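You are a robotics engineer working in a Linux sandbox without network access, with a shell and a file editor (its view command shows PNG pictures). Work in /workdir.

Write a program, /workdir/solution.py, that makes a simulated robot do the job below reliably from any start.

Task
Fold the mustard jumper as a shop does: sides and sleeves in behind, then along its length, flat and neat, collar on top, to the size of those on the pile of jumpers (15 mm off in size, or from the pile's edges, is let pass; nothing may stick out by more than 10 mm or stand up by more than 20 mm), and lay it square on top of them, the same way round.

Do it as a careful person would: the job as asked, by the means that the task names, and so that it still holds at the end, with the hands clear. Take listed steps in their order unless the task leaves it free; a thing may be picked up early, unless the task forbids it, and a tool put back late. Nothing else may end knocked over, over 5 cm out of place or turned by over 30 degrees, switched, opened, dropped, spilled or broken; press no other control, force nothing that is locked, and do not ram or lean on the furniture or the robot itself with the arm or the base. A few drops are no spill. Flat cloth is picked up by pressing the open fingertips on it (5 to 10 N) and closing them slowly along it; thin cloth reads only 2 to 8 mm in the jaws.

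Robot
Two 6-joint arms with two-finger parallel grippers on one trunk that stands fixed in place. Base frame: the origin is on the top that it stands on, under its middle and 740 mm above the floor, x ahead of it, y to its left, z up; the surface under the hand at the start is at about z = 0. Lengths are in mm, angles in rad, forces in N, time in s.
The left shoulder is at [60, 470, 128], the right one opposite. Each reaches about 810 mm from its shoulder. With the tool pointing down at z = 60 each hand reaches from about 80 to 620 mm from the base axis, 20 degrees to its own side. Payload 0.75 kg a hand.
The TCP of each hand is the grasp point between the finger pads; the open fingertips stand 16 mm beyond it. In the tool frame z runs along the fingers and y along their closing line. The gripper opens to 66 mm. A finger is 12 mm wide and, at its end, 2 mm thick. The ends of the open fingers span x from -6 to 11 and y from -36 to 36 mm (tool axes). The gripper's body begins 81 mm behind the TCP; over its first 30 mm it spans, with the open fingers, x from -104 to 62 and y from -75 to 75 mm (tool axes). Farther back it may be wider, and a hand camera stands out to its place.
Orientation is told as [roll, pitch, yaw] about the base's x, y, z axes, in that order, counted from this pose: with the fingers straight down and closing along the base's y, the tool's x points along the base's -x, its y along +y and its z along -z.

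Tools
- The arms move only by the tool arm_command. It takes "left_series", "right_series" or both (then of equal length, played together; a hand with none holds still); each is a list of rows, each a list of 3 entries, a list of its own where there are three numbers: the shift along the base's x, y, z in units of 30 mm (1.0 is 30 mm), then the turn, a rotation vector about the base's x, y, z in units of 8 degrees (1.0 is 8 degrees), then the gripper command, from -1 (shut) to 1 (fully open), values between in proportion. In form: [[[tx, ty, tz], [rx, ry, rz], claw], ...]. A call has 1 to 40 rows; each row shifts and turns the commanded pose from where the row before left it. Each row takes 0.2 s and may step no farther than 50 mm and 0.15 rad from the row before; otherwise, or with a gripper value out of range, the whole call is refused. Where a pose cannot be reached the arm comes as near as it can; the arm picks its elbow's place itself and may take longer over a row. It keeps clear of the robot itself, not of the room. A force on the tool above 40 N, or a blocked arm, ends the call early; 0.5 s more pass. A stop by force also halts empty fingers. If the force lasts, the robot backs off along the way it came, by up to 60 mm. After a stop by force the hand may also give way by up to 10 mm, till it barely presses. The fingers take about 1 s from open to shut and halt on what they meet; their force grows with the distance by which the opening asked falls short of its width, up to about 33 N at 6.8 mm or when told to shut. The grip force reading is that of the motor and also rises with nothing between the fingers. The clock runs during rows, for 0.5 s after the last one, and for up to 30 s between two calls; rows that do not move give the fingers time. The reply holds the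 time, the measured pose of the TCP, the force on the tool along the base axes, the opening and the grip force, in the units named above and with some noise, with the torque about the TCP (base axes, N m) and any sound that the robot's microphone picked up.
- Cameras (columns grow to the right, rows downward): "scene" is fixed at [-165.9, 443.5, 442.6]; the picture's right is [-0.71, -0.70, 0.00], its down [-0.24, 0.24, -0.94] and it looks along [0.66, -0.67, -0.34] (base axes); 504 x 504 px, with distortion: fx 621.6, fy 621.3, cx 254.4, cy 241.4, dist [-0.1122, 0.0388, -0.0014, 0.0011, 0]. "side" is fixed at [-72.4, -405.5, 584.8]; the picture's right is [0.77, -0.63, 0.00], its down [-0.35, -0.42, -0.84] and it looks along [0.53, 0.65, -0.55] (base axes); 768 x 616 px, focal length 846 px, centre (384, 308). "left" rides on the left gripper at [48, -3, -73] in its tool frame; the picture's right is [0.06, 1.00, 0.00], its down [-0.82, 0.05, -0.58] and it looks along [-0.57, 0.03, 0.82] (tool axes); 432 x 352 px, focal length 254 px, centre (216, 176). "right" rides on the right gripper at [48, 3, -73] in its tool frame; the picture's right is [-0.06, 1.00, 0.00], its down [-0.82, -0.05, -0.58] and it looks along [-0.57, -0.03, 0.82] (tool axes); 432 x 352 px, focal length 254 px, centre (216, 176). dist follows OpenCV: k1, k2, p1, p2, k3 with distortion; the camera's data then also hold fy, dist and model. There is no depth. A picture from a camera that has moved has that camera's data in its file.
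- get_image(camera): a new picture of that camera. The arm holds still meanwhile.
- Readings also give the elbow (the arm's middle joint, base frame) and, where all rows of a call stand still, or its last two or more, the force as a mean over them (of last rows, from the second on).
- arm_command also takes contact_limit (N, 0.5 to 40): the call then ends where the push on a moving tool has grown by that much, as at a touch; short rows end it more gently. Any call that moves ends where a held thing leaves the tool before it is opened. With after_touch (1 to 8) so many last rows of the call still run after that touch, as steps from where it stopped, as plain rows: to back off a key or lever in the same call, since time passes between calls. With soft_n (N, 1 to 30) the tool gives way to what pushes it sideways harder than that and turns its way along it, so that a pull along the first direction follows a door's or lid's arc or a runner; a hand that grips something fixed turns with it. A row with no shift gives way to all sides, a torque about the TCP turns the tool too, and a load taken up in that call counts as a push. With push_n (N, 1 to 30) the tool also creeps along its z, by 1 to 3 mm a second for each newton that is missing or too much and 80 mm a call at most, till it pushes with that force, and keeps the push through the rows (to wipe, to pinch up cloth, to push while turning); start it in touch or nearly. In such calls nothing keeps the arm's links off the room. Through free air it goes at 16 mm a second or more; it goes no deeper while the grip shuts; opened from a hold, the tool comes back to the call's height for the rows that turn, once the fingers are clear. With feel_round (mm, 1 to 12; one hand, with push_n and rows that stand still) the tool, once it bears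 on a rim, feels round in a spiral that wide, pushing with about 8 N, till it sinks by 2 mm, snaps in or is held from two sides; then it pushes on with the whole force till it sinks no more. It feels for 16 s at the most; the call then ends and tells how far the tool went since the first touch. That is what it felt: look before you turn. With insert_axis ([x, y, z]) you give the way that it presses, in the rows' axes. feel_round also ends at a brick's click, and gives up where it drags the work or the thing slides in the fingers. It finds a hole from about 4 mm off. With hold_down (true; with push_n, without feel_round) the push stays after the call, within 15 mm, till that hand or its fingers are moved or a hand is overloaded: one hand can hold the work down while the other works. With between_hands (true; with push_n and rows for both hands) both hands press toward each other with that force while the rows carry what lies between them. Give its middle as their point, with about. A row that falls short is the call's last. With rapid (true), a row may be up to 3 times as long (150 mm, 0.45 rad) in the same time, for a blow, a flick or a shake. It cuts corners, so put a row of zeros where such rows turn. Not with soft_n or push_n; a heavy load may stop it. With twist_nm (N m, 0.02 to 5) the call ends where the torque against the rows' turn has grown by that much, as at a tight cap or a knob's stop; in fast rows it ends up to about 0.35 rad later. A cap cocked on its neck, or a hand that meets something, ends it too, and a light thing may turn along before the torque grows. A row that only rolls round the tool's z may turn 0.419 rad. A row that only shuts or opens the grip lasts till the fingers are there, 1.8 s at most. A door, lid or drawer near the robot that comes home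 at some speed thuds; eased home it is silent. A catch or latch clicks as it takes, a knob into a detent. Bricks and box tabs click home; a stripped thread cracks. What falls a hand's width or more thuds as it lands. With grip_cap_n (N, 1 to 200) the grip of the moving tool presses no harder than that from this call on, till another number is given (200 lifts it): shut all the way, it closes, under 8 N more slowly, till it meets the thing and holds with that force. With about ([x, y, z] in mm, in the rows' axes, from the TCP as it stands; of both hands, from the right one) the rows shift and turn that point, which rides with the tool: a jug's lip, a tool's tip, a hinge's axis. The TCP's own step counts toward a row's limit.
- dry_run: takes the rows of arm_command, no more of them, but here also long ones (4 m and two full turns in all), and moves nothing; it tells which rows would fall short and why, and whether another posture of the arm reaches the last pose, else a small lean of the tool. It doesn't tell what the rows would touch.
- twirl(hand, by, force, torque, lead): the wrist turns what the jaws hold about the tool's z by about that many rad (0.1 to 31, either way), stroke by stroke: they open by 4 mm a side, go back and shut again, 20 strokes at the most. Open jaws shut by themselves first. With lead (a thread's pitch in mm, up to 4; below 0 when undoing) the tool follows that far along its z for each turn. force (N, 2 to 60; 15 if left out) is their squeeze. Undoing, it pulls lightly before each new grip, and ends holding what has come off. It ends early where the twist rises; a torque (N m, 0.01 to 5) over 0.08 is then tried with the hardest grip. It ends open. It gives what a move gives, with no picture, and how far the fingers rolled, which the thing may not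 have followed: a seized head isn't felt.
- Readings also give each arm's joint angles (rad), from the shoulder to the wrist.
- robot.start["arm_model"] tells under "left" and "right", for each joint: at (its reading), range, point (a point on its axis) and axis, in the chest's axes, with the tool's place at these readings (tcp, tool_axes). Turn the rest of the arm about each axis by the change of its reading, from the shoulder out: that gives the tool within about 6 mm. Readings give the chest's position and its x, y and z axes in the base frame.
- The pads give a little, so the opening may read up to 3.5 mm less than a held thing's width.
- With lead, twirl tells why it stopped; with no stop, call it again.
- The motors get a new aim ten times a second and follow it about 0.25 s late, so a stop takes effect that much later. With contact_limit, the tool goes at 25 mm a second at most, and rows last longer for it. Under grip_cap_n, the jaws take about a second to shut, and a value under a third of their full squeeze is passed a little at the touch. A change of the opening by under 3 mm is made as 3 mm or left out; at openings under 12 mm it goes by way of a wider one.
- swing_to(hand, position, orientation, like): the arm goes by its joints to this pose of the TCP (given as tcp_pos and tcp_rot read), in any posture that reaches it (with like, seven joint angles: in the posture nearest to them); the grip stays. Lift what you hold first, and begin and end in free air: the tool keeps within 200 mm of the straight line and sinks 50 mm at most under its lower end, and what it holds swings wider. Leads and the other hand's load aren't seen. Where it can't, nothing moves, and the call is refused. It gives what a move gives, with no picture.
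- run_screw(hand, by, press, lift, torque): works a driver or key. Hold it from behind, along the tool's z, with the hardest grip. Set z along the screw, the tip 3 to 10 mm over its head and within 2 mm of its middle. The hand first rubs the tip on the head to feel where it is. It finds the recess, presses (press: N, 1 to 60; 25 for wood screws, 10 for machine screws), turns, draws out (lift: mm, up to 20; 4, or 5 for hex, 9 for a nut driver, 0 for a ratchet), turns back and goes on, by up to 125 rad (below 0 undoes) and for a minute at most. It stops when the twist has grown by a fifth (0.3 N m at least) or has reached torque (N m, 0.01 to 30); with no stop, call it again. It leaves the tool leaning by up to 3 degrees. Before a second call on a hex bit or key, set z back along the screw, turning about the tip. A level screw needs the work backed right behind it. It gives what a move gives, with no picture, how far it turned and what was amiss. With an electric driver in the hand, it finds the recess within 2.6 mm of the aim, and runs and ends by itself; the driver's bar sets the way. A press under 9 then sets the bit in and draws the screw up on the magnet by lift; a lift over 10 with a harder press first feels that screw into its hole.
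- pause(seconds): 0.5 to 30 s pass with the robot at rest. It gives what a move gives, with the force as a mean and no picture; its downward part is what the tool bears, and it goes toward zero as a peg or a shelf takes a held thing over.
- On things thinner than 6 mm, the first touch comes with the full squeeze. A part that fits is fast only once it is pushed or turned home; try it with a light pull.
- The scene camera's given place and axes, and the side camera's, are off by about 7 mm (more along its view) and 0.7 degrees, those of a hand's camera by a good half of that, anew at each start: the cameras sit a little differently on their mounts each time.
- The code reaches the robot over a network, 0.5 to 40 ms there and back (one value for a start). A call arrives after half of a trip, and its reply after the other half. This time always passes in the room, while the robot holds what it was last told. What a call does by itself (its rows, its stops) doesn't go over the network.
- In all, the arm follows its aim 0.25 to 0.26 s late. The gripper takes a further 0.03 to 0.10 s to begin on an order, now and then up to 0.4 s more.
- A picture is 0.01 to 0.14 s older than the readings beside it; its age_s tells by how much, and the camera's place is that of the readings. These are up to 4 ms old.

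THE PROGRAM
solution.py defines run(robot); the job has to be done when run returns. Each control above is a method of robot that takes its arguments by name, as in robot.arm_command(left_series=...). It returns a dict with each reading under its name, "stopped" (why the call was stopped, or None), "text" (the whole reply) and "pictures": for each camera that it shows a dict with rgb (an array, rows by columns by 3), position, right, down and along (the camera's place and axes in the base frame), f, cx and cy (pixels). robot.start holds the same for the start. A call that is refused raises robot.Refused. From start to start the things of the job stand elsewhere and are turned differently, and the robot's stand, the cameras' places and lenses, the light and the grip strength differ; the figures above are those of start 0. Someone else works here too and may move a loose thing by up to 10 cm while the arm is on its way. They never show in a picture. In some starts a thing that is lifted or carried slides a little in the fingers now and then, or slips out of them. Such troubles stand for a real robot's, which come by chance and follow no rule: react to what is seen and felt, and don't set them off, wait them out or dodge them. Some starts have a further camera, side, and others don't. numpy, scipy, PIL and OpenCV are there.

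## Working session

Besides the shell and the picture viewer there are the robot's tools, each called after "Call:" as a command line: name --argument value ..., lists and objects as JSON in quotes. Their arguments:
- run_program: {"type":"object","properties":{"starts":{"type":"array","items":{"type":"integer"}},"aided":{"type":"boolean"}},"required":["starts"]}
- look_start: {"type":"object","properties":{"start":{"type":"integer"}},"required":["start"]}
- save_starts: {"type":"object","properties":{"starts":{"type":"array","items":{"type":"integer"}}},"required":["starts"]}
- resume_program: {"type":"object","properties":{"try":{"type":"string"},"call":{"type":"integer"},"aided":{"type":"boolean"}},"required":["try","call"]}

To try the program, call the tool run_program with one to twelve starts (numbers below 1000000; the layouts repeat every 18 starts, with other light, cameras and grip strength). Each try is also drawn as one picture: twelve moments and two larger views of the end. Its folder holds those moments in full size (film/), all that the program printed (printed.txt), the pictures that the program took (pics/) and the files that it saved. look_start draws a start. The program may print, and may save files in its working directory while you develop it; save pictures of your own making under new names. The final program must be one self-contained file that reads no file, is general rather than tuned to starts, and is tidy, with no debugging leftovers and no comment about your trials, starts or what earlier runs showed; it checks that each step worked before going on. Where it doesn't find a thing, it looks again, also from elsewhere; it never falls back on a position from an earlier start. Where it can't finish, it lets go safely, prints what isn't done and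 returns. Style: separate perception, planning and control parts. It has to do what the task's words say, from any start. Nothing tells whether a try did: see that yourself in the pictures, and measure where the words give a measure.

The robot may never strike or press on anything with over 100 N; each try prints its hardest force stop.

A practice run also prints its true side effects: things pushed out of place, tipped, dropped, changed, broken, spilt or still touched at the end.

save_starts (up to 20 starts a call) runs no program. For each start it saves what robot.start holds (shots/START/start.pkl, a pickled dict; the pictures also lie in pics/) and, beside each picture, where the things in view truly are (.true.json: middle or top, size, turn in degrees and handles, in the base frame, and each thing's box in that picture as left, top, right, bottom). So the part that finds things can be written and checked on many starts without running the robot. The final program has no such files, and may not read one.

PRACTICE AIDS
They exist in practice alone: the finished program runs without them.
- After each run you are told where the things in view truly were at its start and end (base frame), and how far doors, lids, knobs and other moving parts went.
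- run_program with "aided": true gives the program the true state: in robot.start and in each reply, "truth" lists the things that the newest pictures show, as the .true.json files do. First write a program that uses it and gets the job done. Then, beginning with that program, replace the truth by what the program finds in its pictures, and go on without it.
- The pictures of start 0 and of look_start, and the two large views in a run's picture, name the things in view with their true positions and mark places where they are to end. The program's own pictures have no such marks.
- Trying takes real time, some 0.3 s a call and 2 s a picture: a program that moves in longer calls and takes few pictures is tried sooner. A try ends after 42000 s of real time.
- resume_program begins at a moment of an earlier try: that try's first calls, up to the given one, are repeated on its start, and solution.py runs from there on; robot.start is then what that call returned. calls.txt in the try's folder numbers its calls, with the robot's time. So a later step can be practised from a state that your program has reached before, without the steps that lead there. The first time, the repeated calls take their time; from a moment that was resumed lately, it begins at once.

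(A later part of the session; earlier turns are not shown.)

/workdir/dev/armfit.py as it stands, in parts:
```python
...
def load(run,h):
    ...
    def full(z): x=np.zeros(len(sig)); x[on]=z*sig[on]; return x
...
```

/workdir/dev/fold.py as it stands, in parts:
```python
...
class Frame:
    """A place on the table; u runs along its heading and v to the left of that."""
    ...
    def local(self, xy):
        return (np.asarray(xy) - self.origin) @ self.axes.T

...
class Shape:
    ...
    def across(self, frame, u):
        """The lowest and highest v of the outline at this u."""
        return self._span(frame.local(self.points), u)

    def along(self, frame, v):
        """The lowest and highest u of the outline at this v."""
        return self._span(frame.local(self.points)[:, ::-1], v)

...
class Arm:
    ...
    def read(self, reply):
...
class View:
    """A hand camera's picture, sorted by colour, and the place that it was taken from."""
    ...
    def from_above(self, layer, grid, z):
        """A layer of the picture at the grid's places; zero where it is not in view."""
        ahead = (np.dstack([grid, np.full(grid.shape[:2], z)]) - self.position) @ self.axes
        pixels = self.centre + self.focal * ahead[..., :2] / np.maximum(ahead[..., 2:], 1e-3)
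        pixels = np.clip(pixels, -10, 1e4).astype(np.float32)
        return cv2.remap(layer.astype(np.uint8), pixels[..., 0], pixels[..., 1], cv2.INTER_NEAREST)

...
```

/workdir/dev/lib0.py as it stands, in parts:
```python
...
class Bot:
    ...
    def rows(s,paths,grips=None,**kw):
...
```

Call:
run_program --starts '[199,200,201,202,203,204,205,206,207,208,209,212]'

```text
start 199: the program ran to its end; ended at 390 s after 319 calls; force stops 0; side effects: none; picture: runs/056_start199/film.png
truly, at the start (base frame, mm): mustard jumper middle [367.0, 0.0, 2.0], its own corners (two of the hem, then the upper outer ends) [[468.0, 353.0, 6.0], [468.0, -353.0, 6.0], [225.0, -164.0, 1.0], [225.0, 164.0, 1.0]], the middle of its top edge [184.0, 0.0, 2.0], 100% lying open
truly, at the end (base frame, mm): mustard jumper middle [423.0, 551.0, 92.0], its own corners (two of the hem, then the upper outer ends) [[463.0, 601.0, 86.0], [483.0, 518.0, 92.0], [352.0, 567.0, 89.0], [371.0, 532.0, 91.0]], the middle of its top edge [314.0, 531.0, 83.0], 22% lying open; folded blue jumper middle [396.0, 545.0, 64.0], turned 106.0 degrees; folded red jumper middle [393.0, 532.0, 38.0], turned 107.0 degrees; folded green jumper middle [399.0, 530.0, 13.0], turned 104.0 degrees
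The jumper lies folded on the pile.

start 200: the program ran to its end; ended at 388 s after 317 calls; force stops 0; side effects: none; picture: runs/056_start200/film.png
truly, at the start (base frame, mm): mustard jumper middle [277.0, -64.0, 2.0], its own corners (two of the hem, then the upper outer ends) [[372.0, 291.0, 6.0], [384.0, -415.0, 6.0], [138.0, -231.0, 1.0], [133.0, 98.0, 1.0]], the middle of its top edge [94.0, -67.0, 2.0], 100% lying open
truly, at the end (base frame, mm): mustard jumper middle [303.0, 582.0, 91.0], its own corners (two of the hem, then the upper outer ends) [[315.0, 652.0, 83.0], [365.0, 568.0, 84.0], [230.0, 571.0, 82.0], [271.0, 527.0, 87.0]], the middle of its top edge [213.0, 524.0, 84.0], 22% lying open; folded blue jumper middle [290.0, 575.0, 64.0], turned 123.0 degrees; folded red jumper middle [283.0, 566.0, 38.0], turned 124.0 degrees; folded green jumper middle [291.0, 566.0, 13.0], turned 120.0 degrees
The jumper lies folded on the pile.

start 201: the program ran to its end; ended at 413 s after 336 calls; force stops 0; side effects: none; picture: runs/056_start201/film.png
truly, at the start (base frame, mm): mustard jumper middle [367.0, 0.0, 2.0], its own corners (two of the hem, then the upper outer ends) [[468.0, 353.0, 6.0], [468.0, -353.0, 6.0], [225.0, -164.0, 1.0], [225.0, 164.0, 1.0]], the middle of its top edge [184.0, 0.0, 2.0], 100% lying open
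truly, at the end (base frame, mm): mustard jumper middle [494.0, 534.0, 92.0], its own corners (two of the hem, then the upper outer ends) [[550.0, 563.0, 94.0], [522.0, 504.0, 88.0], [439.0, 552.0, 82.0], [428.0, 514.0, 86.0]], the middle of its top edge [385.0, 544.0, 81.0], 22% lying open; folded blue jumper middle [464.0, 532.0, 64.0], turned 90.0 degrees; folded red jumper middle [461.0, 531.0, 38.0], turned 91.0 degrees; folded green jumper middle [465.0, 529.0, 13.0], turned 89.0 degrees
The jumper lies folded on the pile.

start 202: the program ran to its end; ended at 399 s after 327 calls; force stops 0; side effects: none; picture: runs/056_start202/film.png
truly, at the start (base frame, mm): mustard jumper middle [383.0, -10.0, 2.0], its own corners (two of the hem, then the upper outer ends) [[527.0, 328.0, 6.0], [439.0, -373.0, 6.0], [222.0, -155.0, 1.0], [263.0, 171.0, 1.0]], the middle of its top edge [201.0, 13.0, 2.0], 100% lying open; folded blue jumper middle [428.0, 580.0, 64.0], turned 63.0 degrees; folded red jumper middle [427.0, 583.0, 38.0], turned 64.0 degrees; folded green jumper middle [429.0, 575.0, 13.0], turned 61.0 degrees
truly, at the end (base frame, mm): mustard jumper middle [451.0, 567.0, 93.0], its own corners (two of the hem, then the upper outer ends) [[514.0, 577.0, 88.0], [467.0, 515.0, 91.0], [409.0, 616.0, 86.0], [388.0, 569.0, 93.0]], the middle of its top edge [360.0, 616.0, 88.0], 21% lying open; folded blue jumper middle [433.0, 578.0, 64.0], turned 65.0 degrees; folded red jumper middle [433.0, 581.0, 38.0], turned 66.0 degrees; folded green jumper middle [436.0, 578.0, 13.0], turned 62.0 degrees
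The jumper lies folded on the pile.

start 203: the program ran to its end; ended at 409 s after 328 calls; force stops 0; side effects: none; picture: runs/056_start203/film.png
truly, at the start (base frame, mm): mustard jumper middle [417.0, -144.0, 2.0], its own corners (two of the hem, then the upper outer ends) [[506.0, 213.0, 6.0], [530.0, -493.0, 6.0], [281.0, -313.0, 1.0], [270.0, 15.0, 1.0]], the middle of its top edge [234.0, -150.0, 2.0], 100% lying open; folded blue jumper middle [425.0, 427.0, 64.0], turned 100.0 degrees; folded red jumper middle [422.0, 413.0, 38.0], turned 101.0 degrees; folded green jumper middle [429.0, 411.0, 13.0], turned 98.0 degrees
truly, at the end (base frame, mm): mustard jumper middle [449.0, 428.0, 93.0], its own corners (two of the hem, then the upper outer ends) [[488.0, 468.0, 89.0], [491.0, 395.0, 92.0], [390.0, 462.0, 85.0], [390.0, 405.0, 94.0]], the middle of its top edge [344.0, 415.0, 83.0], 21% lying open; folded blue jumper middle [426.0, 426.0, 64.0], turned 95.0 degrees; folded red jumper middle [423.0, 417.0, 38.0], turned 96.0 degrees; folded green jumper middle [428.0, 419.0, 13.0], turned 93.0 degrees
The jumper lies folded on the pile.

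start 204: the program ran to its end; ended at 419 s after 337 calls; force stops 0; side effects: none; picture: runs/056_start204/film.png
truly, at the start (base frame, mm): mustard jumper middle [367.0, -50.0, 2.0], its own corners (two of the hem, then the upper outer ends) [[468.0, 303.0, 6.0], [468.0, -403.0, 6.0], [225.0, -214.0, 1.0], [225.0, 114.0, 1.0]], the middle of its top edge [184.0, -50.0, 2.0], 100% lying open; folded blue jumper middle [336.0, 478.0, 64.0], turned 111.0 degrees; folded red jumper middle [333.0, 465.0, 38.0], turned 112.0 degrees; folded green jumper middle [340.0, 462.0, 13.0], turned 110.0 degrees
truly, at the end (base frame, mm): mustard jumper middle [366.0, 487.0, 91.0], its own corners (two of the hem, then the upper outer ends) [[394.0, 545.0, 85.0], [418.0, 461.0, 86.0], [304.0, 484.0, 82.0], [345.0, 444.0, 85.0]], the middle of its top edge [281.0, 447.0, 83.0], 23% lying open; folded blue jumper middle [343.0, 481.0, 64.0], turned 111.0 degrees; folded red jumper middle [341.0, 469.0, 38.0], turned 112.0 degrees; folded green jumper middle [347.0, 467.0, 13.0], turned 108.0 degrees
The jumper lies folded on the pile.

start 205: the program ran to its end; ended at 404 s after 318 calls; force stops 0; side effects: none; picture: runs/056_start205/film.png
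truly, at the start (base frame, mm): mustard jumper middle [406.0, -65.0, 2.0], its own corners (two of the hem, then the upper outer ends) [[511.0, 287.0, 6.0], [503.0, -419.0, 6.0], [263.0, -228.0, 1.0], [266.0, 101.0, 1.0]], the middle of its top edge [223.0, -63.0, 2.0], 100% lying open; folded blue jumper middle [449.0, 564.0, 64.0], turned 107.0 degrees; folded red jumper middle [446.0, 550.0, 38.0], turned 108.0 degrees; folded green jumper middle [453.0, 546.0, 13.0], turned 105.0 degrees
truly, at the end (base frame, mm): mustard jumper middle [468.0, 578.0, 93.0], its own corners (two of the hem, then the upper outer ends) [[500.0, 639.0, 84.0], [508.0, 552.0, 89.0], [402.0, 581.0, 83.0], [422.0, 552.0, 91.0]], the middle of its top edge [369.0, 561.0, 90.0], 20% lying open; folded blue jumper middle [440.0, 569.0, 64.0], turned 103.0 degrees; folded red jumper middle [438.0, 556.0, 38.0], turned 104.0 degrees; folded green jumper middle [444.0, 554.0, 13.0], turned 101.0 degrees
The jumper lies folded on the pile.

start 206: the program ran to its end; ended at 447 s after 341 calls; force stops 0; side effects: none; picture: runs/056_start206/film.png
truly, at the start (base frame, mm): mustard jumper middle [305.0, -62.0, 2.0], its own corners (two of the hem, then the upper outer ends) [[368.0, 300.0, 6.0], [443.0, -403.0, 6.0], [182.0, -241.0, 1.0], [147.0, 86.0, 1.0]], the middle of its top edge [123.0, -82.0, 2.0], 100% lying open; folded blue jumper middle [333.0, 529.0, 64.0], turned 81.0 degrees; folded red jumper middle [325.0, 530.0, 38.0], turned 82.0 degrees
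truly, at the end (base frame, mm): mustard jumper middle [365.0, 526.0, 92.0], its own corners (two of the hem, then the upper outer ends) [[427.0, 568.0, 97.0], [398.0, 475.0, 99.0], [309.0, 566.0, 86.0], [328.0, 526.0, 86.0]], the middle of its top edge [246.0, 551.0, 74.0], 22% lying open; folded blue jumper middle [341.0, 529.0, 64.0], turned 87.0 degrees; folded red jumper middle [336.0, 530.0, 38.0], turned 88.0 degrees; folded green jumper middle [339.0, 526.0, 13.0], turned 84.0 degrees
The jumper lies folded on the pile.

start 207: the program ran to its end; ended at 450 s after 351 calls; force stops 0; side effects: none; picture: runs/056_start207/film.png
truly, at the start (base frame, mm): mustard jumper middle [317.0, 0.0, 2.0], its own corners (two of the hem, then the upper outer ends) [[418.0, 353.0, 6.0], [418.0, -353.0, 6.0], [175.0, -164.0, 1.0], [175.0, 164.0, 1.0]], the middle of its top edge [134.0, 0.0, 2.0], 100% lying open
truly, at the end (base frame, mm): mustard jumper middle [331.0, 560.0, 92.0], its own corners (two of the hem, then the upper outer ends) [[369.0, 621.0, 83.0], [378.0, 509.0, 86.0], [273.0, 576.0, 86.0], [285.0, 530.0, 87.0]], the middle of its top edge [227.0, 566.0, 90.0], 21% lying open; folded blue jumper middle [300.0, 554.0, 64.0], turned 99.0 degrees; folded red jumper middle [297.0, 542.0, 38.0], turned 100.0 degrees; folded green jumper middle [303.0, 543.0, 13.0], turned 97.0 degrees
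The jumper lies folded on the pile.

start 208: the program ran to its end; ended at 392 s after 321 calls; force stops 0; side effects: none; picture: runs/056_start208/film.png
truly, at the start (base frame, mm): mustard jumper middle [377.0, -44.0, 2.0], its own corners (two of the hem, then the upper outer ends) [[494.0, 304.0, 6.0], [462.0, -402.0, 6.0], [228.0, -202.0, 1.0], [243.0, 126.0, 1.0]], the middle of its top edge [194.0, -36.0, 2.0], 100% lying open; folded blue jumper middle [329.0, 533.0, 64.0], turned 74.0 degrees; folded red jumper middle [324.0, 535.0, 38.0], turned 75.0 degrees; folded green jumper middle [329.0, 528.0, 13.0], turned 73.0 degrees
truly, at the end (base frame, mm): mustard jumper middle [359.0, 529.0, 93.0], its own corners (two of the hem, then the upper outer ends) [[407.0, 555.0, 83.0], [389.0, 486.0, 86.0], [304.0, 548.0, 92.0], [298.0, 508.0, 86.0]], the middle of its top edge [261.0, 554.0, 94.0], 21% lying open; folded blue jumper middle [338.0, 531.0, 64.0], turned 80.0 degrees; folded red jumper middle [332.0, 532.0, 38.0], turned 81.0 degrees; folded green jumper middle [338.0, 529.0, 13.0], turned 77.0 degrees
The jumper lies folded on the pile.

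start 209: the program ran to its end; ended at 406 s after 318 calls; force stops 0; side effects: none; picture: runs/056_start209/film.png
truly, at the start (base frame, mm): mustard jumper middle [402.0, -8.0, 2.0], its own corners (two of the hem, then the upper outer ends) [[506.0, 344.0, 6.0], [500.0, -362.0, 6.0], [259.0, -171.0, 1.0], [262.0, 157.0, 1.0]], the middle of its top edge [219.0, -6.0, 2.0], 100% lying open
truly, at the end (base frame, mm): mustard jumper middle [458.0, 597.0, 92.0], its own corners (two of the hem, then the upper outer ends) [[495.0, 648.0, 89.0], [509.0, 576.0, 87.0], [400.0, 606.0, 83.0], [411.0, 561.0, 87.0]], the middle of its top edge [354.0, 564.0, 88.0], 21% lying open; folded blue jumper middle [438.0, 592.0, 64.0], turned 105.0 degrees; folded red jumper middle [436.0, 579.0, 38.0], turned 106.0 degrees; folded green jumper middle [442.0, 578.0, 13.0], turned 102.0 degrees
The jumper lies folded on the pile.

start 212: the program ran to its end; ended at 394 s after 322 calls; force stops 0; side effects: none; picture: runs/056_start212/film.png
truly, at the start (base frame, mm): mustard jumper middle [342.0, -170.0, 2.0], its own corners (two of the hem, then the upper outer ends) [[507.0, 158.0, 6.0], [375.0, -536.0, 6.0], [172.0, -305.0, 1.0], [234.0, 18.0, 1.0]], the middle of its top edge [162.0, -136.0, 2.0], 100% lying open; folded blue jumper middle [394.0, 413.0, 64.0], turned 95.0 degrees; folded red jumper middle [390.0, 405.0, 38.0], turned 96.0 degrees; folded green jumper middle [397.0, 403.0, 13.0], turned 93.0 degrees
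truly, at the end (base frame, mm): mustard jumper middle [425.0, 427.0, 92.0], its own corners (two of the hem, then the upper outer ends) [[468.0, 477.0, 93.0], [471.0, 387.0, 89.0], [360.0, 448.0, 82.0], [385.0, 399.0, 85.0]], the middle of its top edge [314.0, 421.0, 83.0], 21% lying open; folded blue jumper middle [404.0, 422.0, 64.0], turned 96.0 degrees; folded red jumper middle [401.0, 413.0, 38.0], turned 97.0 degrees; folded green jumper middle [407.0, 414.0, 13.0], turned 94.0 degrees
The jumper lies folded on the pile.
```

```bash
cd /workdir/dev; OMP_NUM_THREADS=1 python score2.py 056
```

```text
199 near/far/right/left median [84, 90, 81, 89] max [93, 91, 88, 93] size 174x170 (184x181) turn -4.2 slab 171x167 W [163, 168, 170, 172, 172]
200 near/far/right/left median [95, 81, 89, 88] max [103, 82, 90, 93] size 176x177 (186x183) turn -0.0 slab 170x166 W [180, 181, 178, 175, 176]
201 near/far/right/left median [80, 93, 84, 91] max [90, 99, 90, 92] size 173x175 (189x183) turn -2.6 slab 165x161 W [170, 173, 176, 177, 182]
202 near/far/right/left median [85, 83, 88, 84] max [96, 84, 93, 88] size 168x172 (180x181) turn -2.0 slab 174x169 W [172, 173, 172, 175, 172]
203 near/far/right/left median [83, 88, 84, 88] max [96, 90, 86, 91] size 171x172 (186x176) turn 0.5 slab 165x162 W [169, 173, 173, 170, 174]
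204 near/far/right/left median [90, 89, 91, 85] max [92, 91, 93, 90] size 179x175 (183x183) turn 1.5 slab 163x159 W [162, 175, 176, 179, 179]
205 near/far/right/left median [79, 92, 79, 88] max [89, 94, 85, 92] size 171x167 (183x177) turn -2.6 slab 174x169 W [164, 167, 168, 166, 170]
206 near/far/right/left median [92, 93, 76, 87] max [103, 94, 93, 93] size 185x163 (196x185) turn -6.4 slab 168x164 W [165, 167, 164, 168, 176]
207 near/far/right/left median [79, 97, 83, 89] max [87, 99, 92, 91] size 176x172 (187x182) turn -4.2 slab 167x163 W [159, 166, 172, 175, 175]
208 near/far/right/left median [89, 84, 81, 88] max [95, 85, 85, 89] size 173x169 (180x174) turn -1.1 slab 171x166 W [166, 170, 169, 165, 172]
209 near/far/right/left median [90, 87, 88, 87] max [101, 89, 89, 89] size 177x175 (190x178) turn 2.5 slab 168x164 W [171, 176, 174, 175, 176]
212 near/far/right/left median [90, 83, 81, 92] max [98, 84, 88, 94] size 173x173 (182x182) turn -2.1 slab 173x168 W [165, 170, 173, 175, 180]
mean [ 86.3  88.3  83.8  87.9  95.3  90.2  89.3  91.1 167.5 172.2 172.5 173.2
 175.7] sd [5.2 4.7 4.1 2.1 5.  5.4 2.9 1.7 5.3 4.1 3.8 4.1 3.4]
```

View /tmp/s.png

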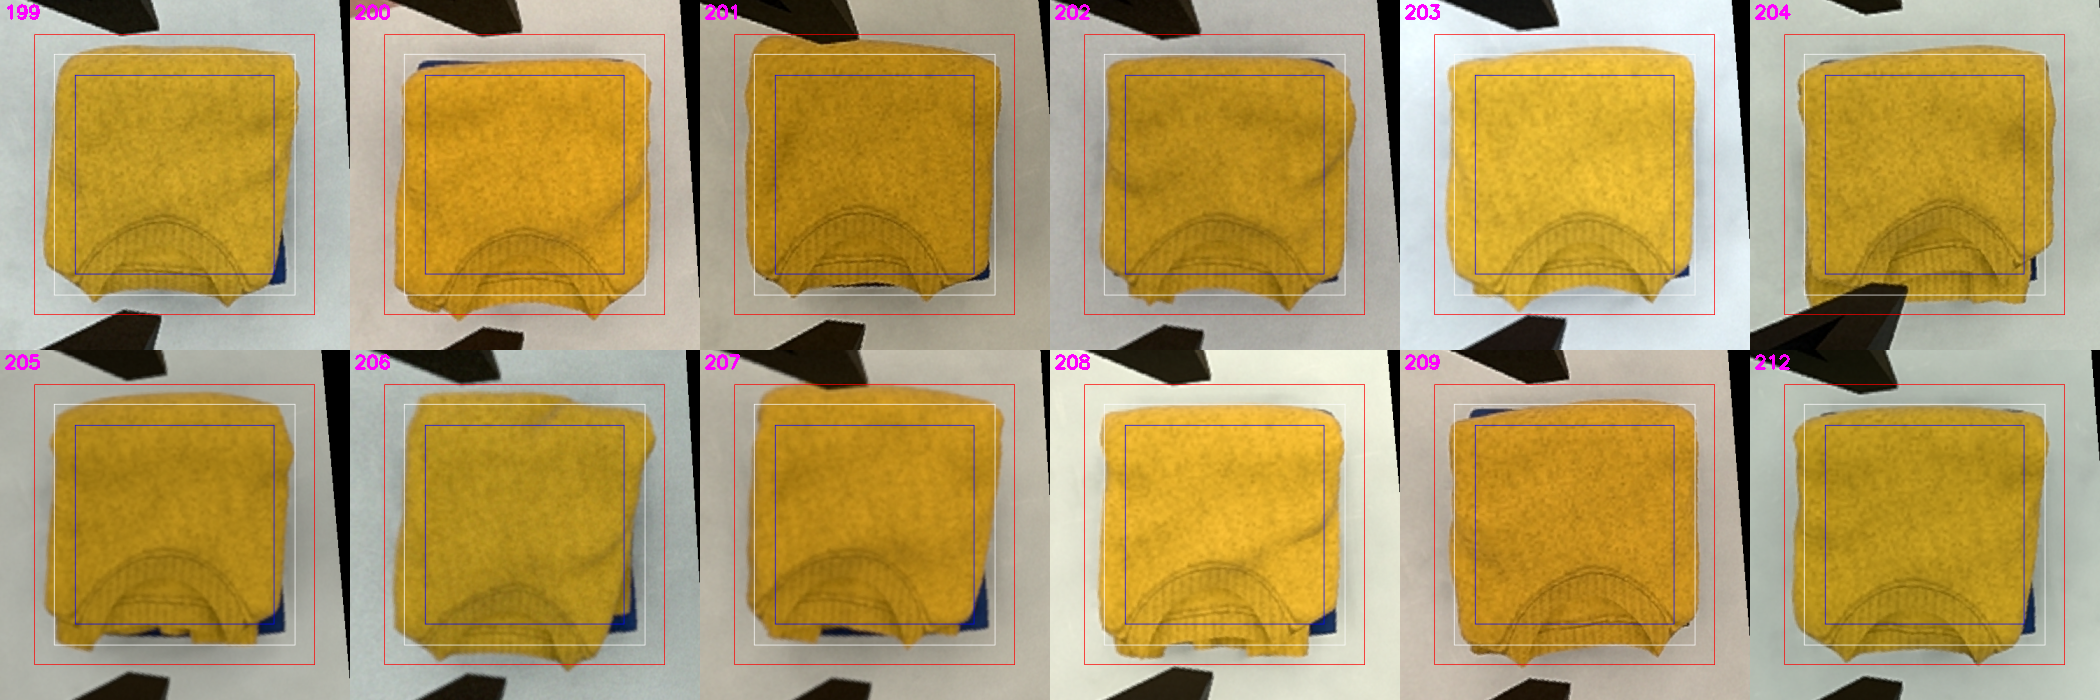

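```bash
cd /workdir/runs; for n in 199 206 207 204 201; do echo $n $(ls 056_start$n/pics | grep png | sed 's/.png//;s/_left/L/;s/_right/R/' | tail -n +22 | tr '\n' ' '); done; cat > ../dev/seq.py <<'E'
import sys,glob,cv2,numpy as np
run=sys.argv[1]; a,b=map(int,sys.argv[2:4]); fs=[f for f in sorted(glob.glob(f'/workdir/runs/{run}/pics/*.png')) if a<=int(f.split('/')[-1][:3])<=b and (len(sys.argv)<5 or sys.argv[4] in f)]
ims=[]
for f in fs:
    im=cv2.resize(cv2.imread(f),(400,326)); cv2.putText(im,f.split('/')[-1][:-4],(4,18),0,.6,(255,0,255),2); ims.append(im)
while len(ims)%5: ims.append(ims[0]*0)
cv2.imwrite('/tmp/s.png',np.vstack([np.hstack(ims[i:i+5]) for i in range(0,len(ims),5)]))
E
python ../dev/seq.py 056_start206 150 400 left
```

```text
199 033L 049L 050R 053L 074L 075R 078R 097L 098R 100L 101R 115L 116R 119R 120L 138L 139R 142L 143R 155L 156R 158L 159R 178L 179R 181L 182R 201L 202R 204L 205R 222L 223R 225L 226R 242L 243R 246L 248L 267L 270L 272L 273R 275L 276R 279L 280R 331L 334L 355L
206 033L 048L 049R 052L 074L 075R 078R 101L 102R 104L 105R 119L 120R 123R 124L 143L 144R 147L 148R 159L 160R 162L 163R 181L 182R 185L 186R 202L 203R 205L 206R 223L 224R 226L 227R 244L 245R 249L 251L 271L 274L 277L 278R 280L 281R 283L 284R 341L 343L 344R 357L 360L 379L
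207 034L 049L 050R 053L 075L 076R 079R 102L 103R 105R 106L 120L 121R 124R 125L 145L 146R 148L 149R 161L 162R 165L 166R 184L 185R 187L 188R 207L 208R 210L 211R 229L 230R 233L 234R 251L 252R 255L 257L 278L 281L 283L 284R 286L 287R 290L 291R 349L 351L 352R 364L 367L 389L
204 033L 053L 054R 057L 081L 082R 085R 105L 106R 108L 109R 123L 124R 127R 128L 147L 148R 151L 152R 163L 164R 166L 167R 185L 186R 189L 190R 208L 209R 211L 212R 226L 227R 230L 231R 249L 250R 253L 255L 274L 277L 279L 280R 282L 283R 285L 286R 337L 339L 340R 353L 356L 375L
201 034L 047L 048R 052L 077L 078R 081R 106L 107R 110L 111R 123L 124R 127R 128L 145L 146R 149L 150R 163L 164R 166L 167R 196L 197R 200L 201R 220L 221R 223L 224R 241L 242R 244L 245R 261L 262R 266L 268L 287L 290L 292L 293R 295L 296R 299L 300R 352L 355L 374L
```

View /tmp/s.png

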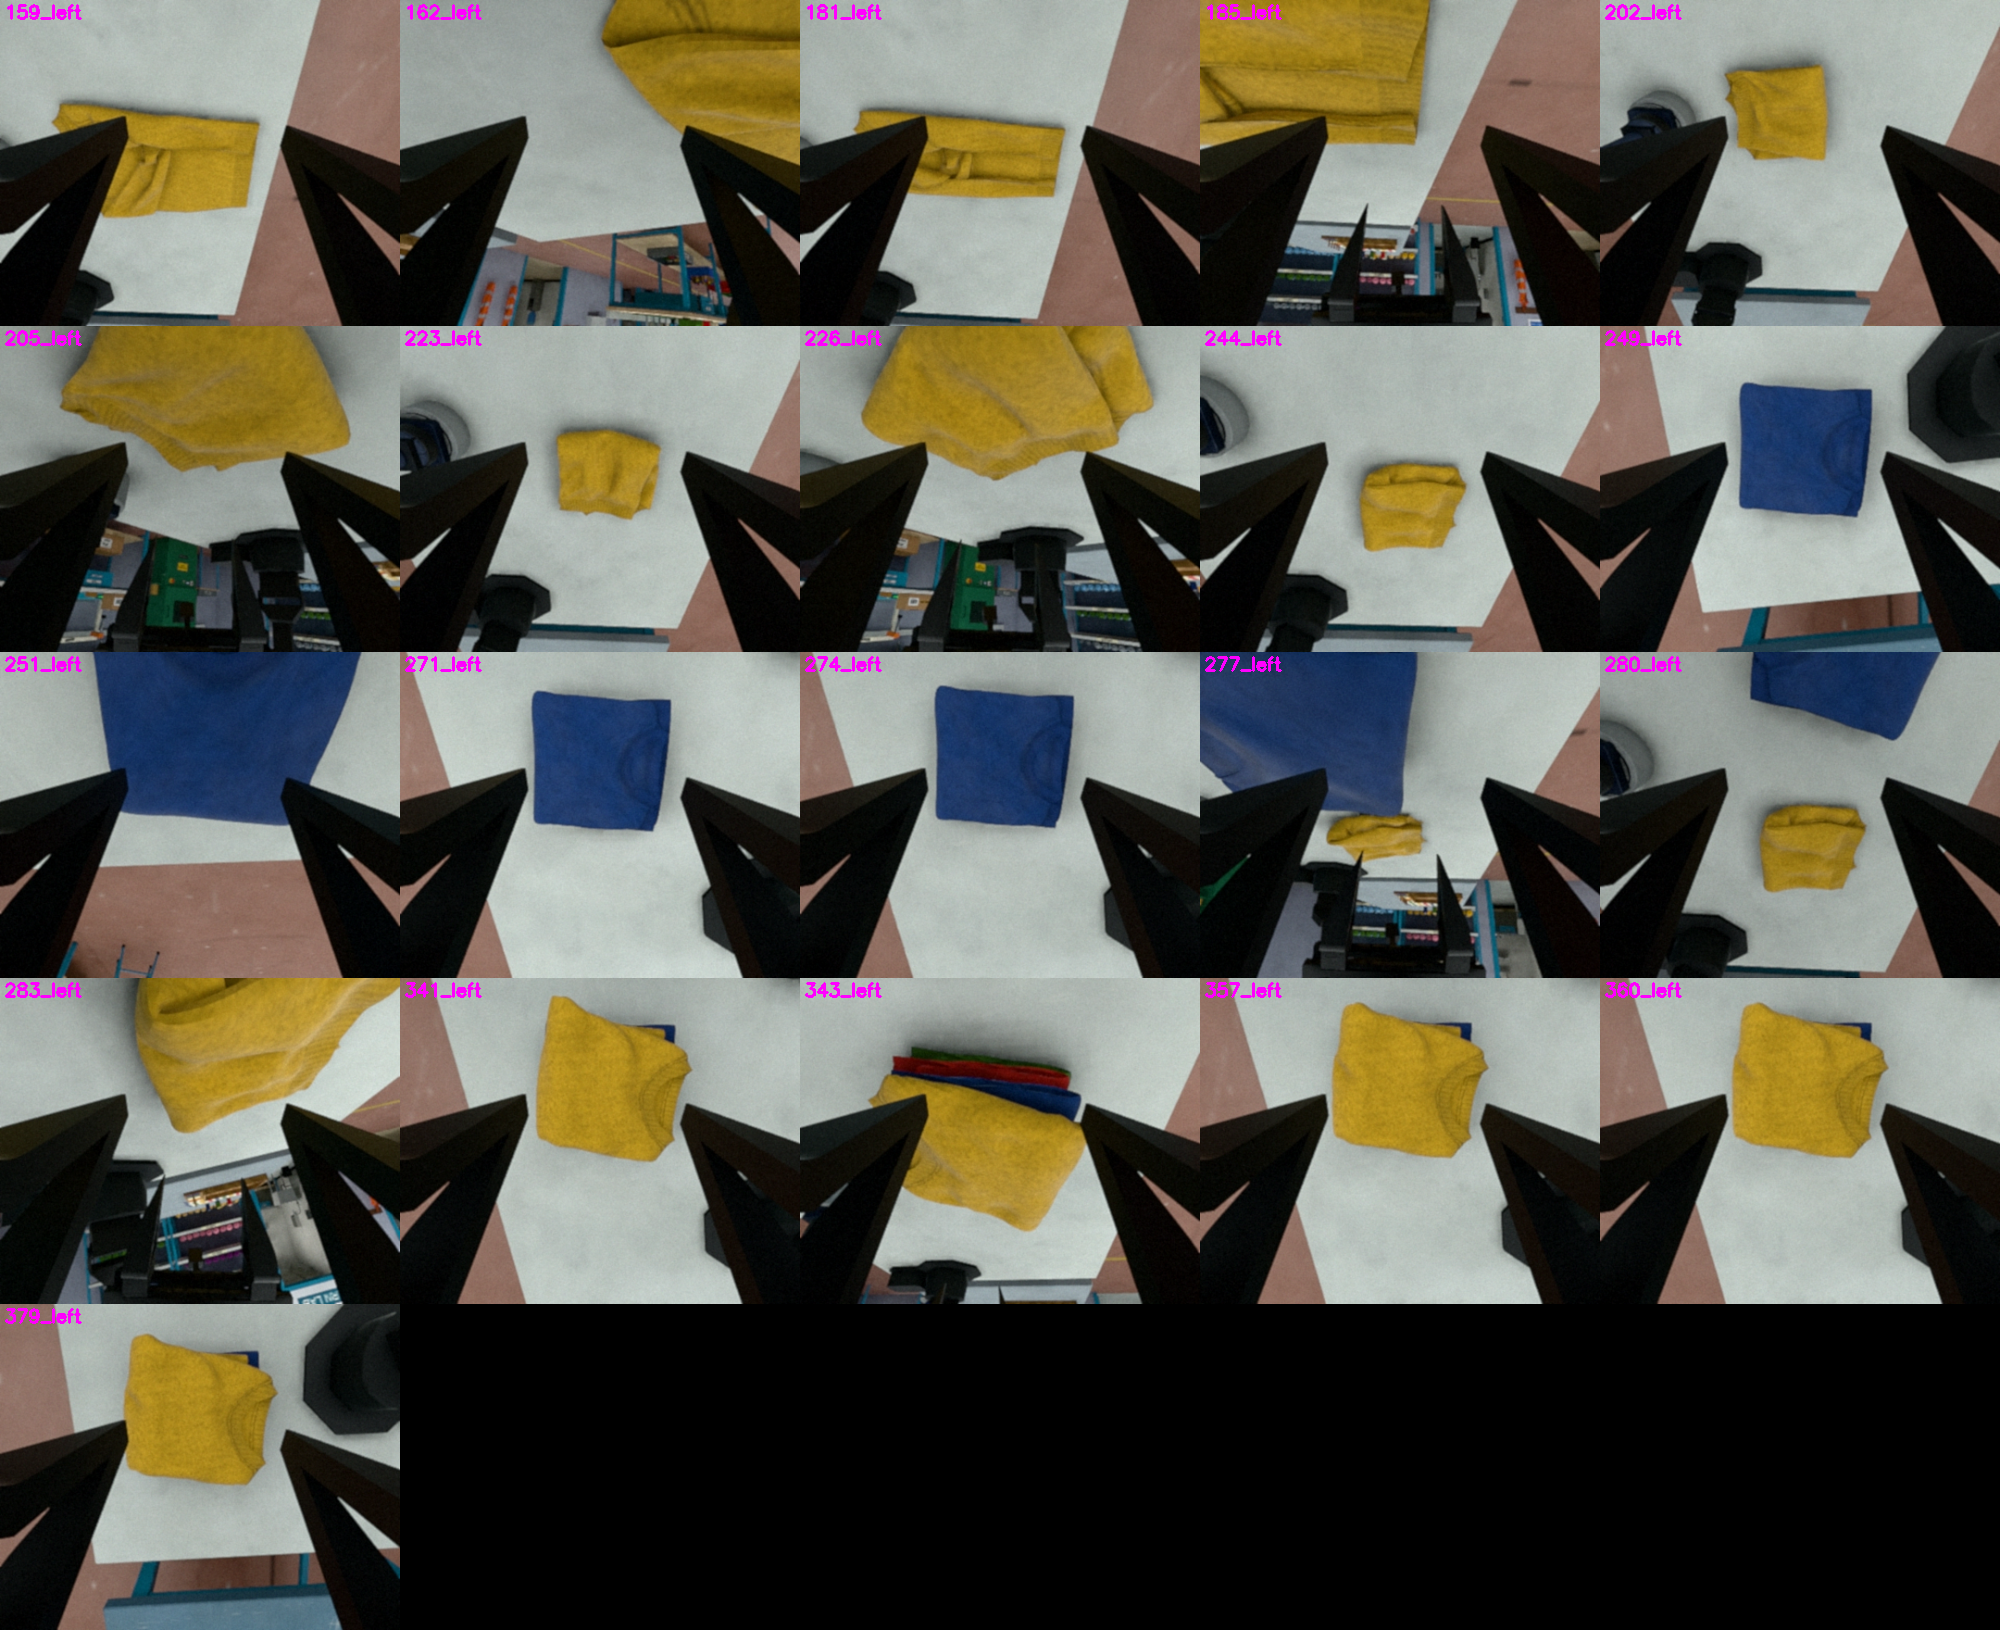

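```bash
cd /workdir/dev; cat > ortho.py <<'E'
import sys,json,numpy as np,cv2,fold as F
class NoArm:
    joints=None; read_axes=np.eye(3); read_tcp=np.zeros(3); errors=np.zeros(15)
    def truly(s,p,a,j,e): return p,a
def view(f):
    d=json.load(open(f[:-4]+'.json')); d['rgb']=cv2.imread(f)[:,:,::-1].copy(); v=F.View(d,NoArm()); v.rgb=cv2.resize(d['rgb'],None,fx=2,fy=2,interpolation=cv2.INTER_CUBIC); return v
if __name__=='__main__':
  ims=[]
  for a in sys.argv[1:]:
    r,p=a.split(':'); v=view(f'/workdir/runs/{r}/pics/{p}.png'); G=np.stack(np.meshgrid(np.arange(60,560.),np.arange(200,-160.,-1)),-1)
    im=np.dstack([v.from_above(v.rgb[...,c],G,6) for c in range(3)]).copy()
    for x in range(100,560,50): cv2.line(im,(x-60,0),(x-60,360),(0,90,255),1); cv2.putText(im,str(x),(x-58,355),0,.4,(255,0,0),1)
    cv2.putText(im,a,(4,18),0,.6,(255,0,255),2); ims.append(im)
  while len(ims)%4: ims.append(ims[0]*0)
  cv2.imwrite('/tmp/s.png',np.vstack([np.hstack(ims[i:i+4]) for i in range(0,len(ims),4)])[:,:,::-1])
E
python ortho.py 056_start206:{181_left,182_right,202_left,203_right} 056_start199:{178_left,179_right,201_left,202_right} 056_start207:{184_left,185_right,207_left,208_right} 056_start204:{185_left,186_right,208_left,209_right}; sed -n '160,182p' ../runs/056_start206/calls.txt | tr '\n' ';'
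```

```text
160 210.5 s get_image;161 211.8 s arm_command;162 212.5 s arm_command;163 213.5 s arm_command;164 214.2 s arm_command;165 215.0 s arm_command;166 216.1 s arm_command;167 216.9 s arm_command;168 223.9 s arm_command;169 224.6 s arm_command;170 225.6 s arm_command;171 226.3 s arm_command;172 227.3 s arm_command;173 229.0 s arm_command;174 231.3 s arm_command;175 231.4 s get_image;176 231.4 s get_image;177 234.5 s arm_command;178 234.6 s get_image;179 234.6 s get_image;180 235.8 s arm_command;181 236.8 s arm_command;182 237.5 s arm_command;
```

View /tmp/s.png

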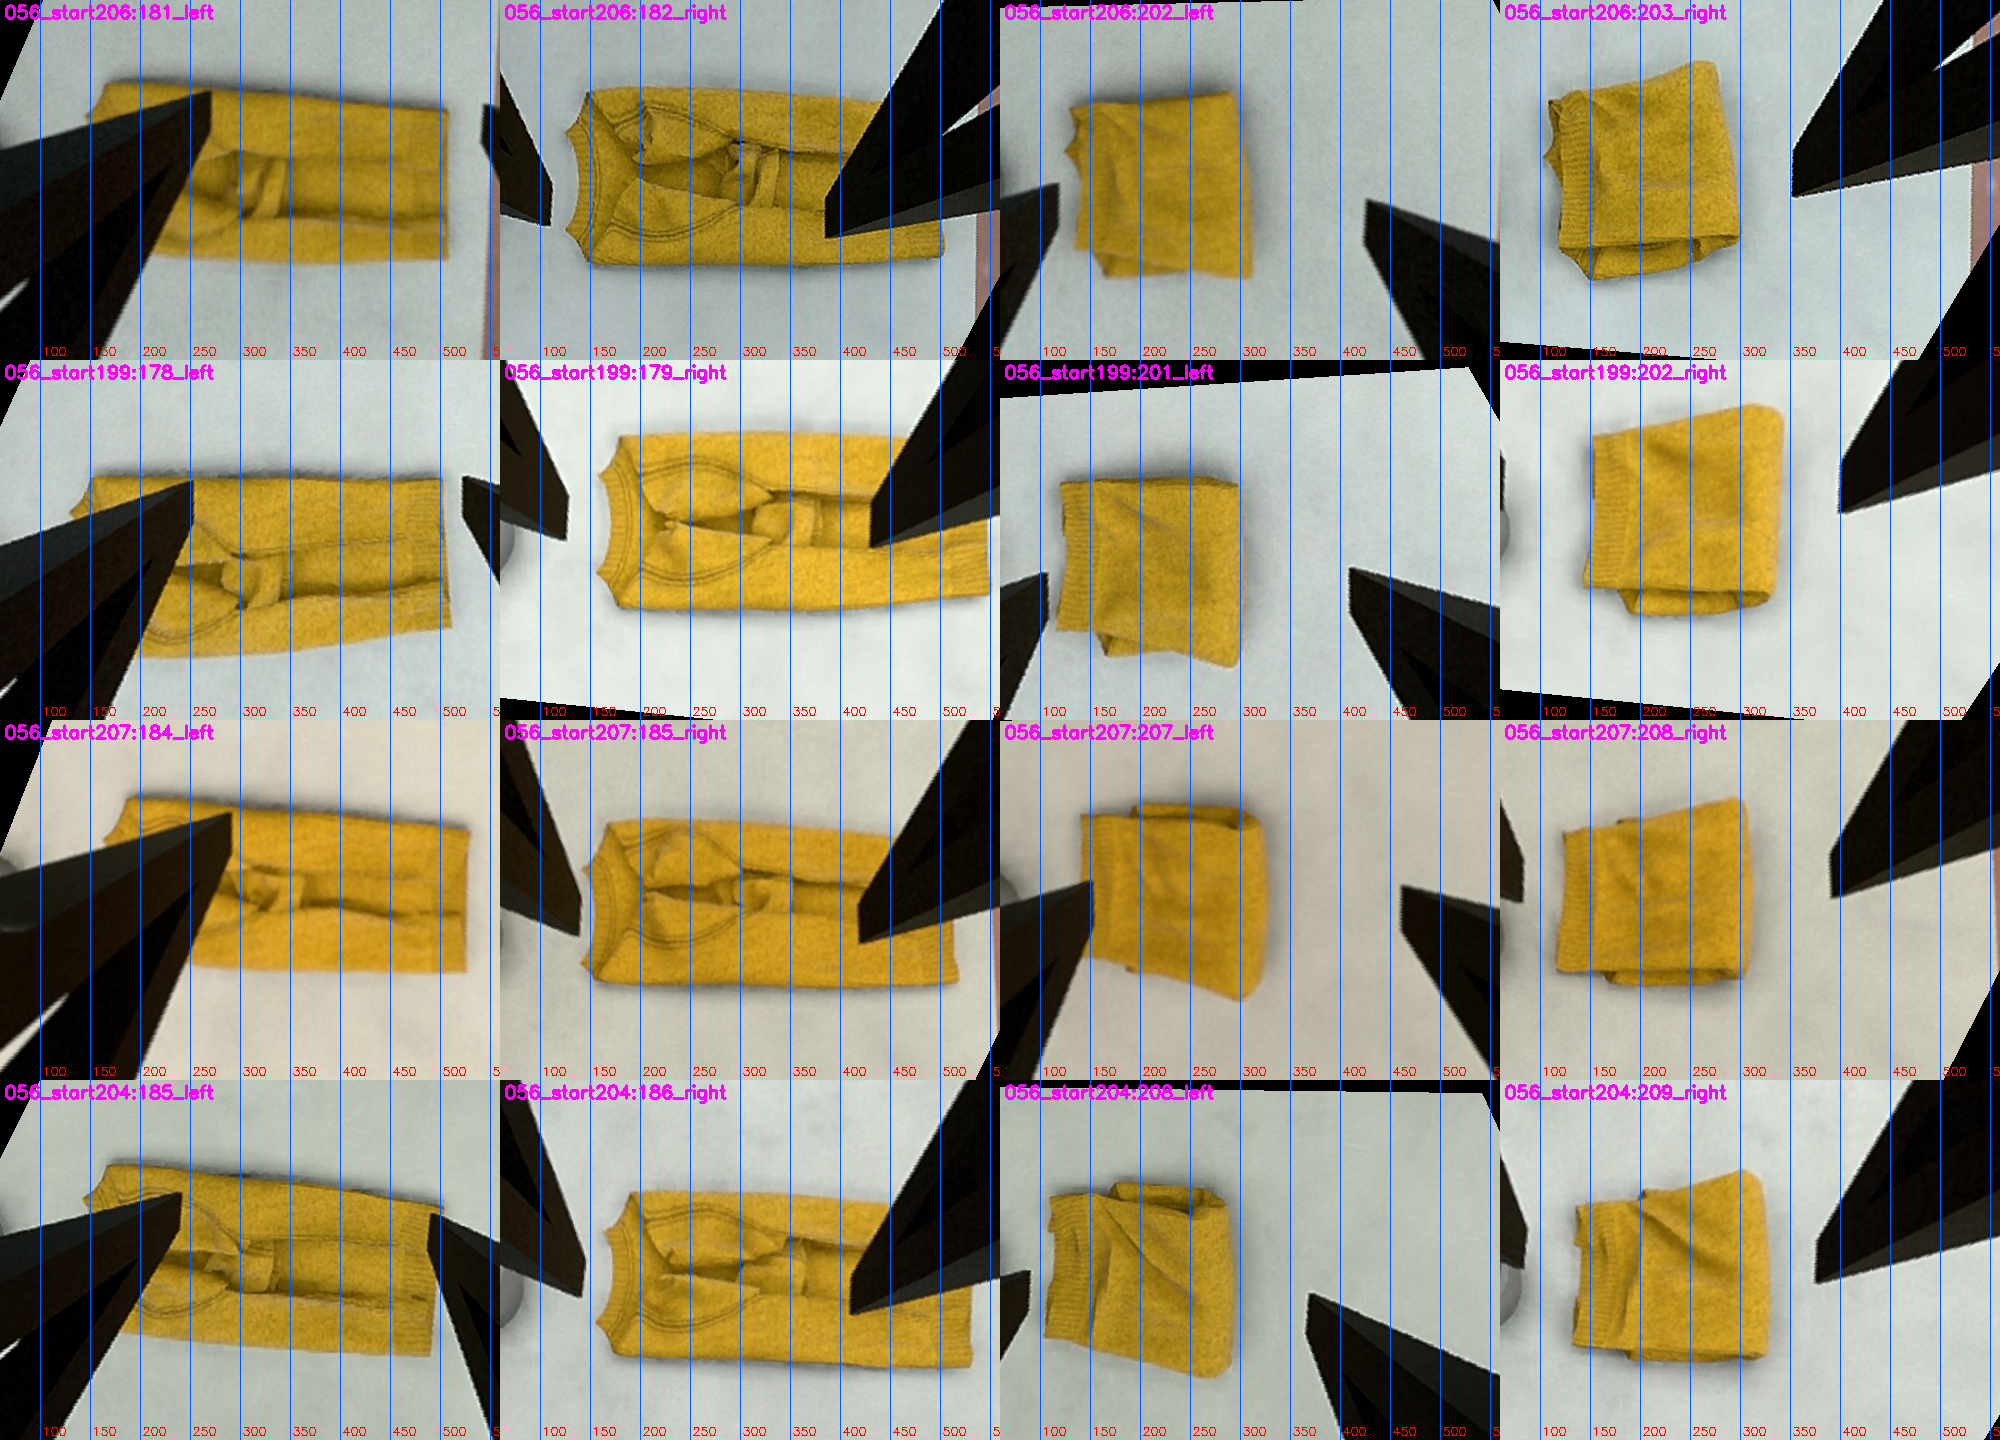

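```bash
cd /workdir/dev; cat > over.py <<'E'
import sys,glob,re,pickle,numpy as np,cv2,fold as F
num=lambda s:np.array(re.findall(r'-?\d+\.?\d*',s),float); rows=[]; ims=[]
for r in sys.argv[1:]:
  for run in sorted(glob.glob(f'../runs/{r}_start*')):
    T=open(run+'/log.txt').read(); T=T[T.index('== lay'):T.index('== pat')]
    l=re.findall(r'packet (.*?) h.*neck(\[.*?\]).*top(\d+).*\n.*across(.*)along(.*)',T)[-1]
    p=num(l[0]); pk=F.Frame(*p[:3]); a=num(l[4]).reshape(-1,2); nk=pk.local(num(l[1])[:2])
    P=pk.local(pickle.load(open(sorted(glob.glob(run+'/*_lay_map.pkl'))[-1],'rb'))['shape'])
    over=a[[1,3],1].mean()-nk[0]; rows.append([over,p[3],np.ptp(a[[1,3]],axis=1).mean(),np.ptp(a[1:4],axis=1).mean(),np.ptp(a[2])])
    im=np.full((240,240,3),255,np.uint8); cv2.polylines(im,[np.int32(P*[1,-1]+120)],True,(0,0,0)); cv2.circle(im,tuple(np.int32(nk*[1,-1]+120).tolist()),3,(0,0,255),-1); cv2.putText(im,f"{r} {run.split('start')[-1]} o{over:.0f} L{p[3]:.0f}",(4,14),0,.45,(255,0,255),1); ims.append(im)
R=np.array(rows); o=np.argsort(R[:,0]); print(R[o].round().astype(int).T); print(np.corrcoef(R.T)[0])
for k in(1,2,3): c=np.polyfit(R[:,k],R[:,0],1); print(c,np.std(R[:,0]-np.polyval(c,R[:,k])))
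ims=[ims[i] for i in o]
while len(ims)%8: ims.append(ims[0]*0)
cv2.imwrite('/tmp/s.png',np.vstack([np.hstack(ims[i:i+8]) for i in range(0,len(ims),8)]))
E
python over.py 035 038 053
```

```text
[[ -5  -2   5   5  18  19  19  22  23  25  26  27  28  29  29  31  32  34
   34  35  35  37  37  38  39  39  41  41  42  42  46  46  46  51  51  51]
 [168 172 168 170 176 170 174 176 179 177 176 178 182 182 180 181 183 182
  178 182 183 180 179 181 176 185 183 177 183 186 185 186 186 192 187 190]
 [171 172 172 172 177 174 178 176 180 178 178 178 184 184 182 183 184 182
  179 184 183 185 185 184 177 187 186 185 184 184 188 188 188 192 190 190]
 [171 174 171 172 179 173 178 177 181 179 179 179 184 183 181 183 185 182
  180 184 184 183 182 184 177 187 186 184 185 186 185 189 188 194 190 192]
 [171 177 169 171 182 172 178 180 182 180 180 180 186 182 180 184 186 181
  181 185 187 178 177 184 177 187 185 182 186 189 180 190 189 196 191 195]]
[1.         0.88535941 0.91707889 0.90160412 0.78721537]
[   2.15193549 -355.94329541] 6.479392378322962
[   2.34441266 -395.30570794] 5.556746164825974
[   2.28669392 -385.10693946] 6.028600654958909
```

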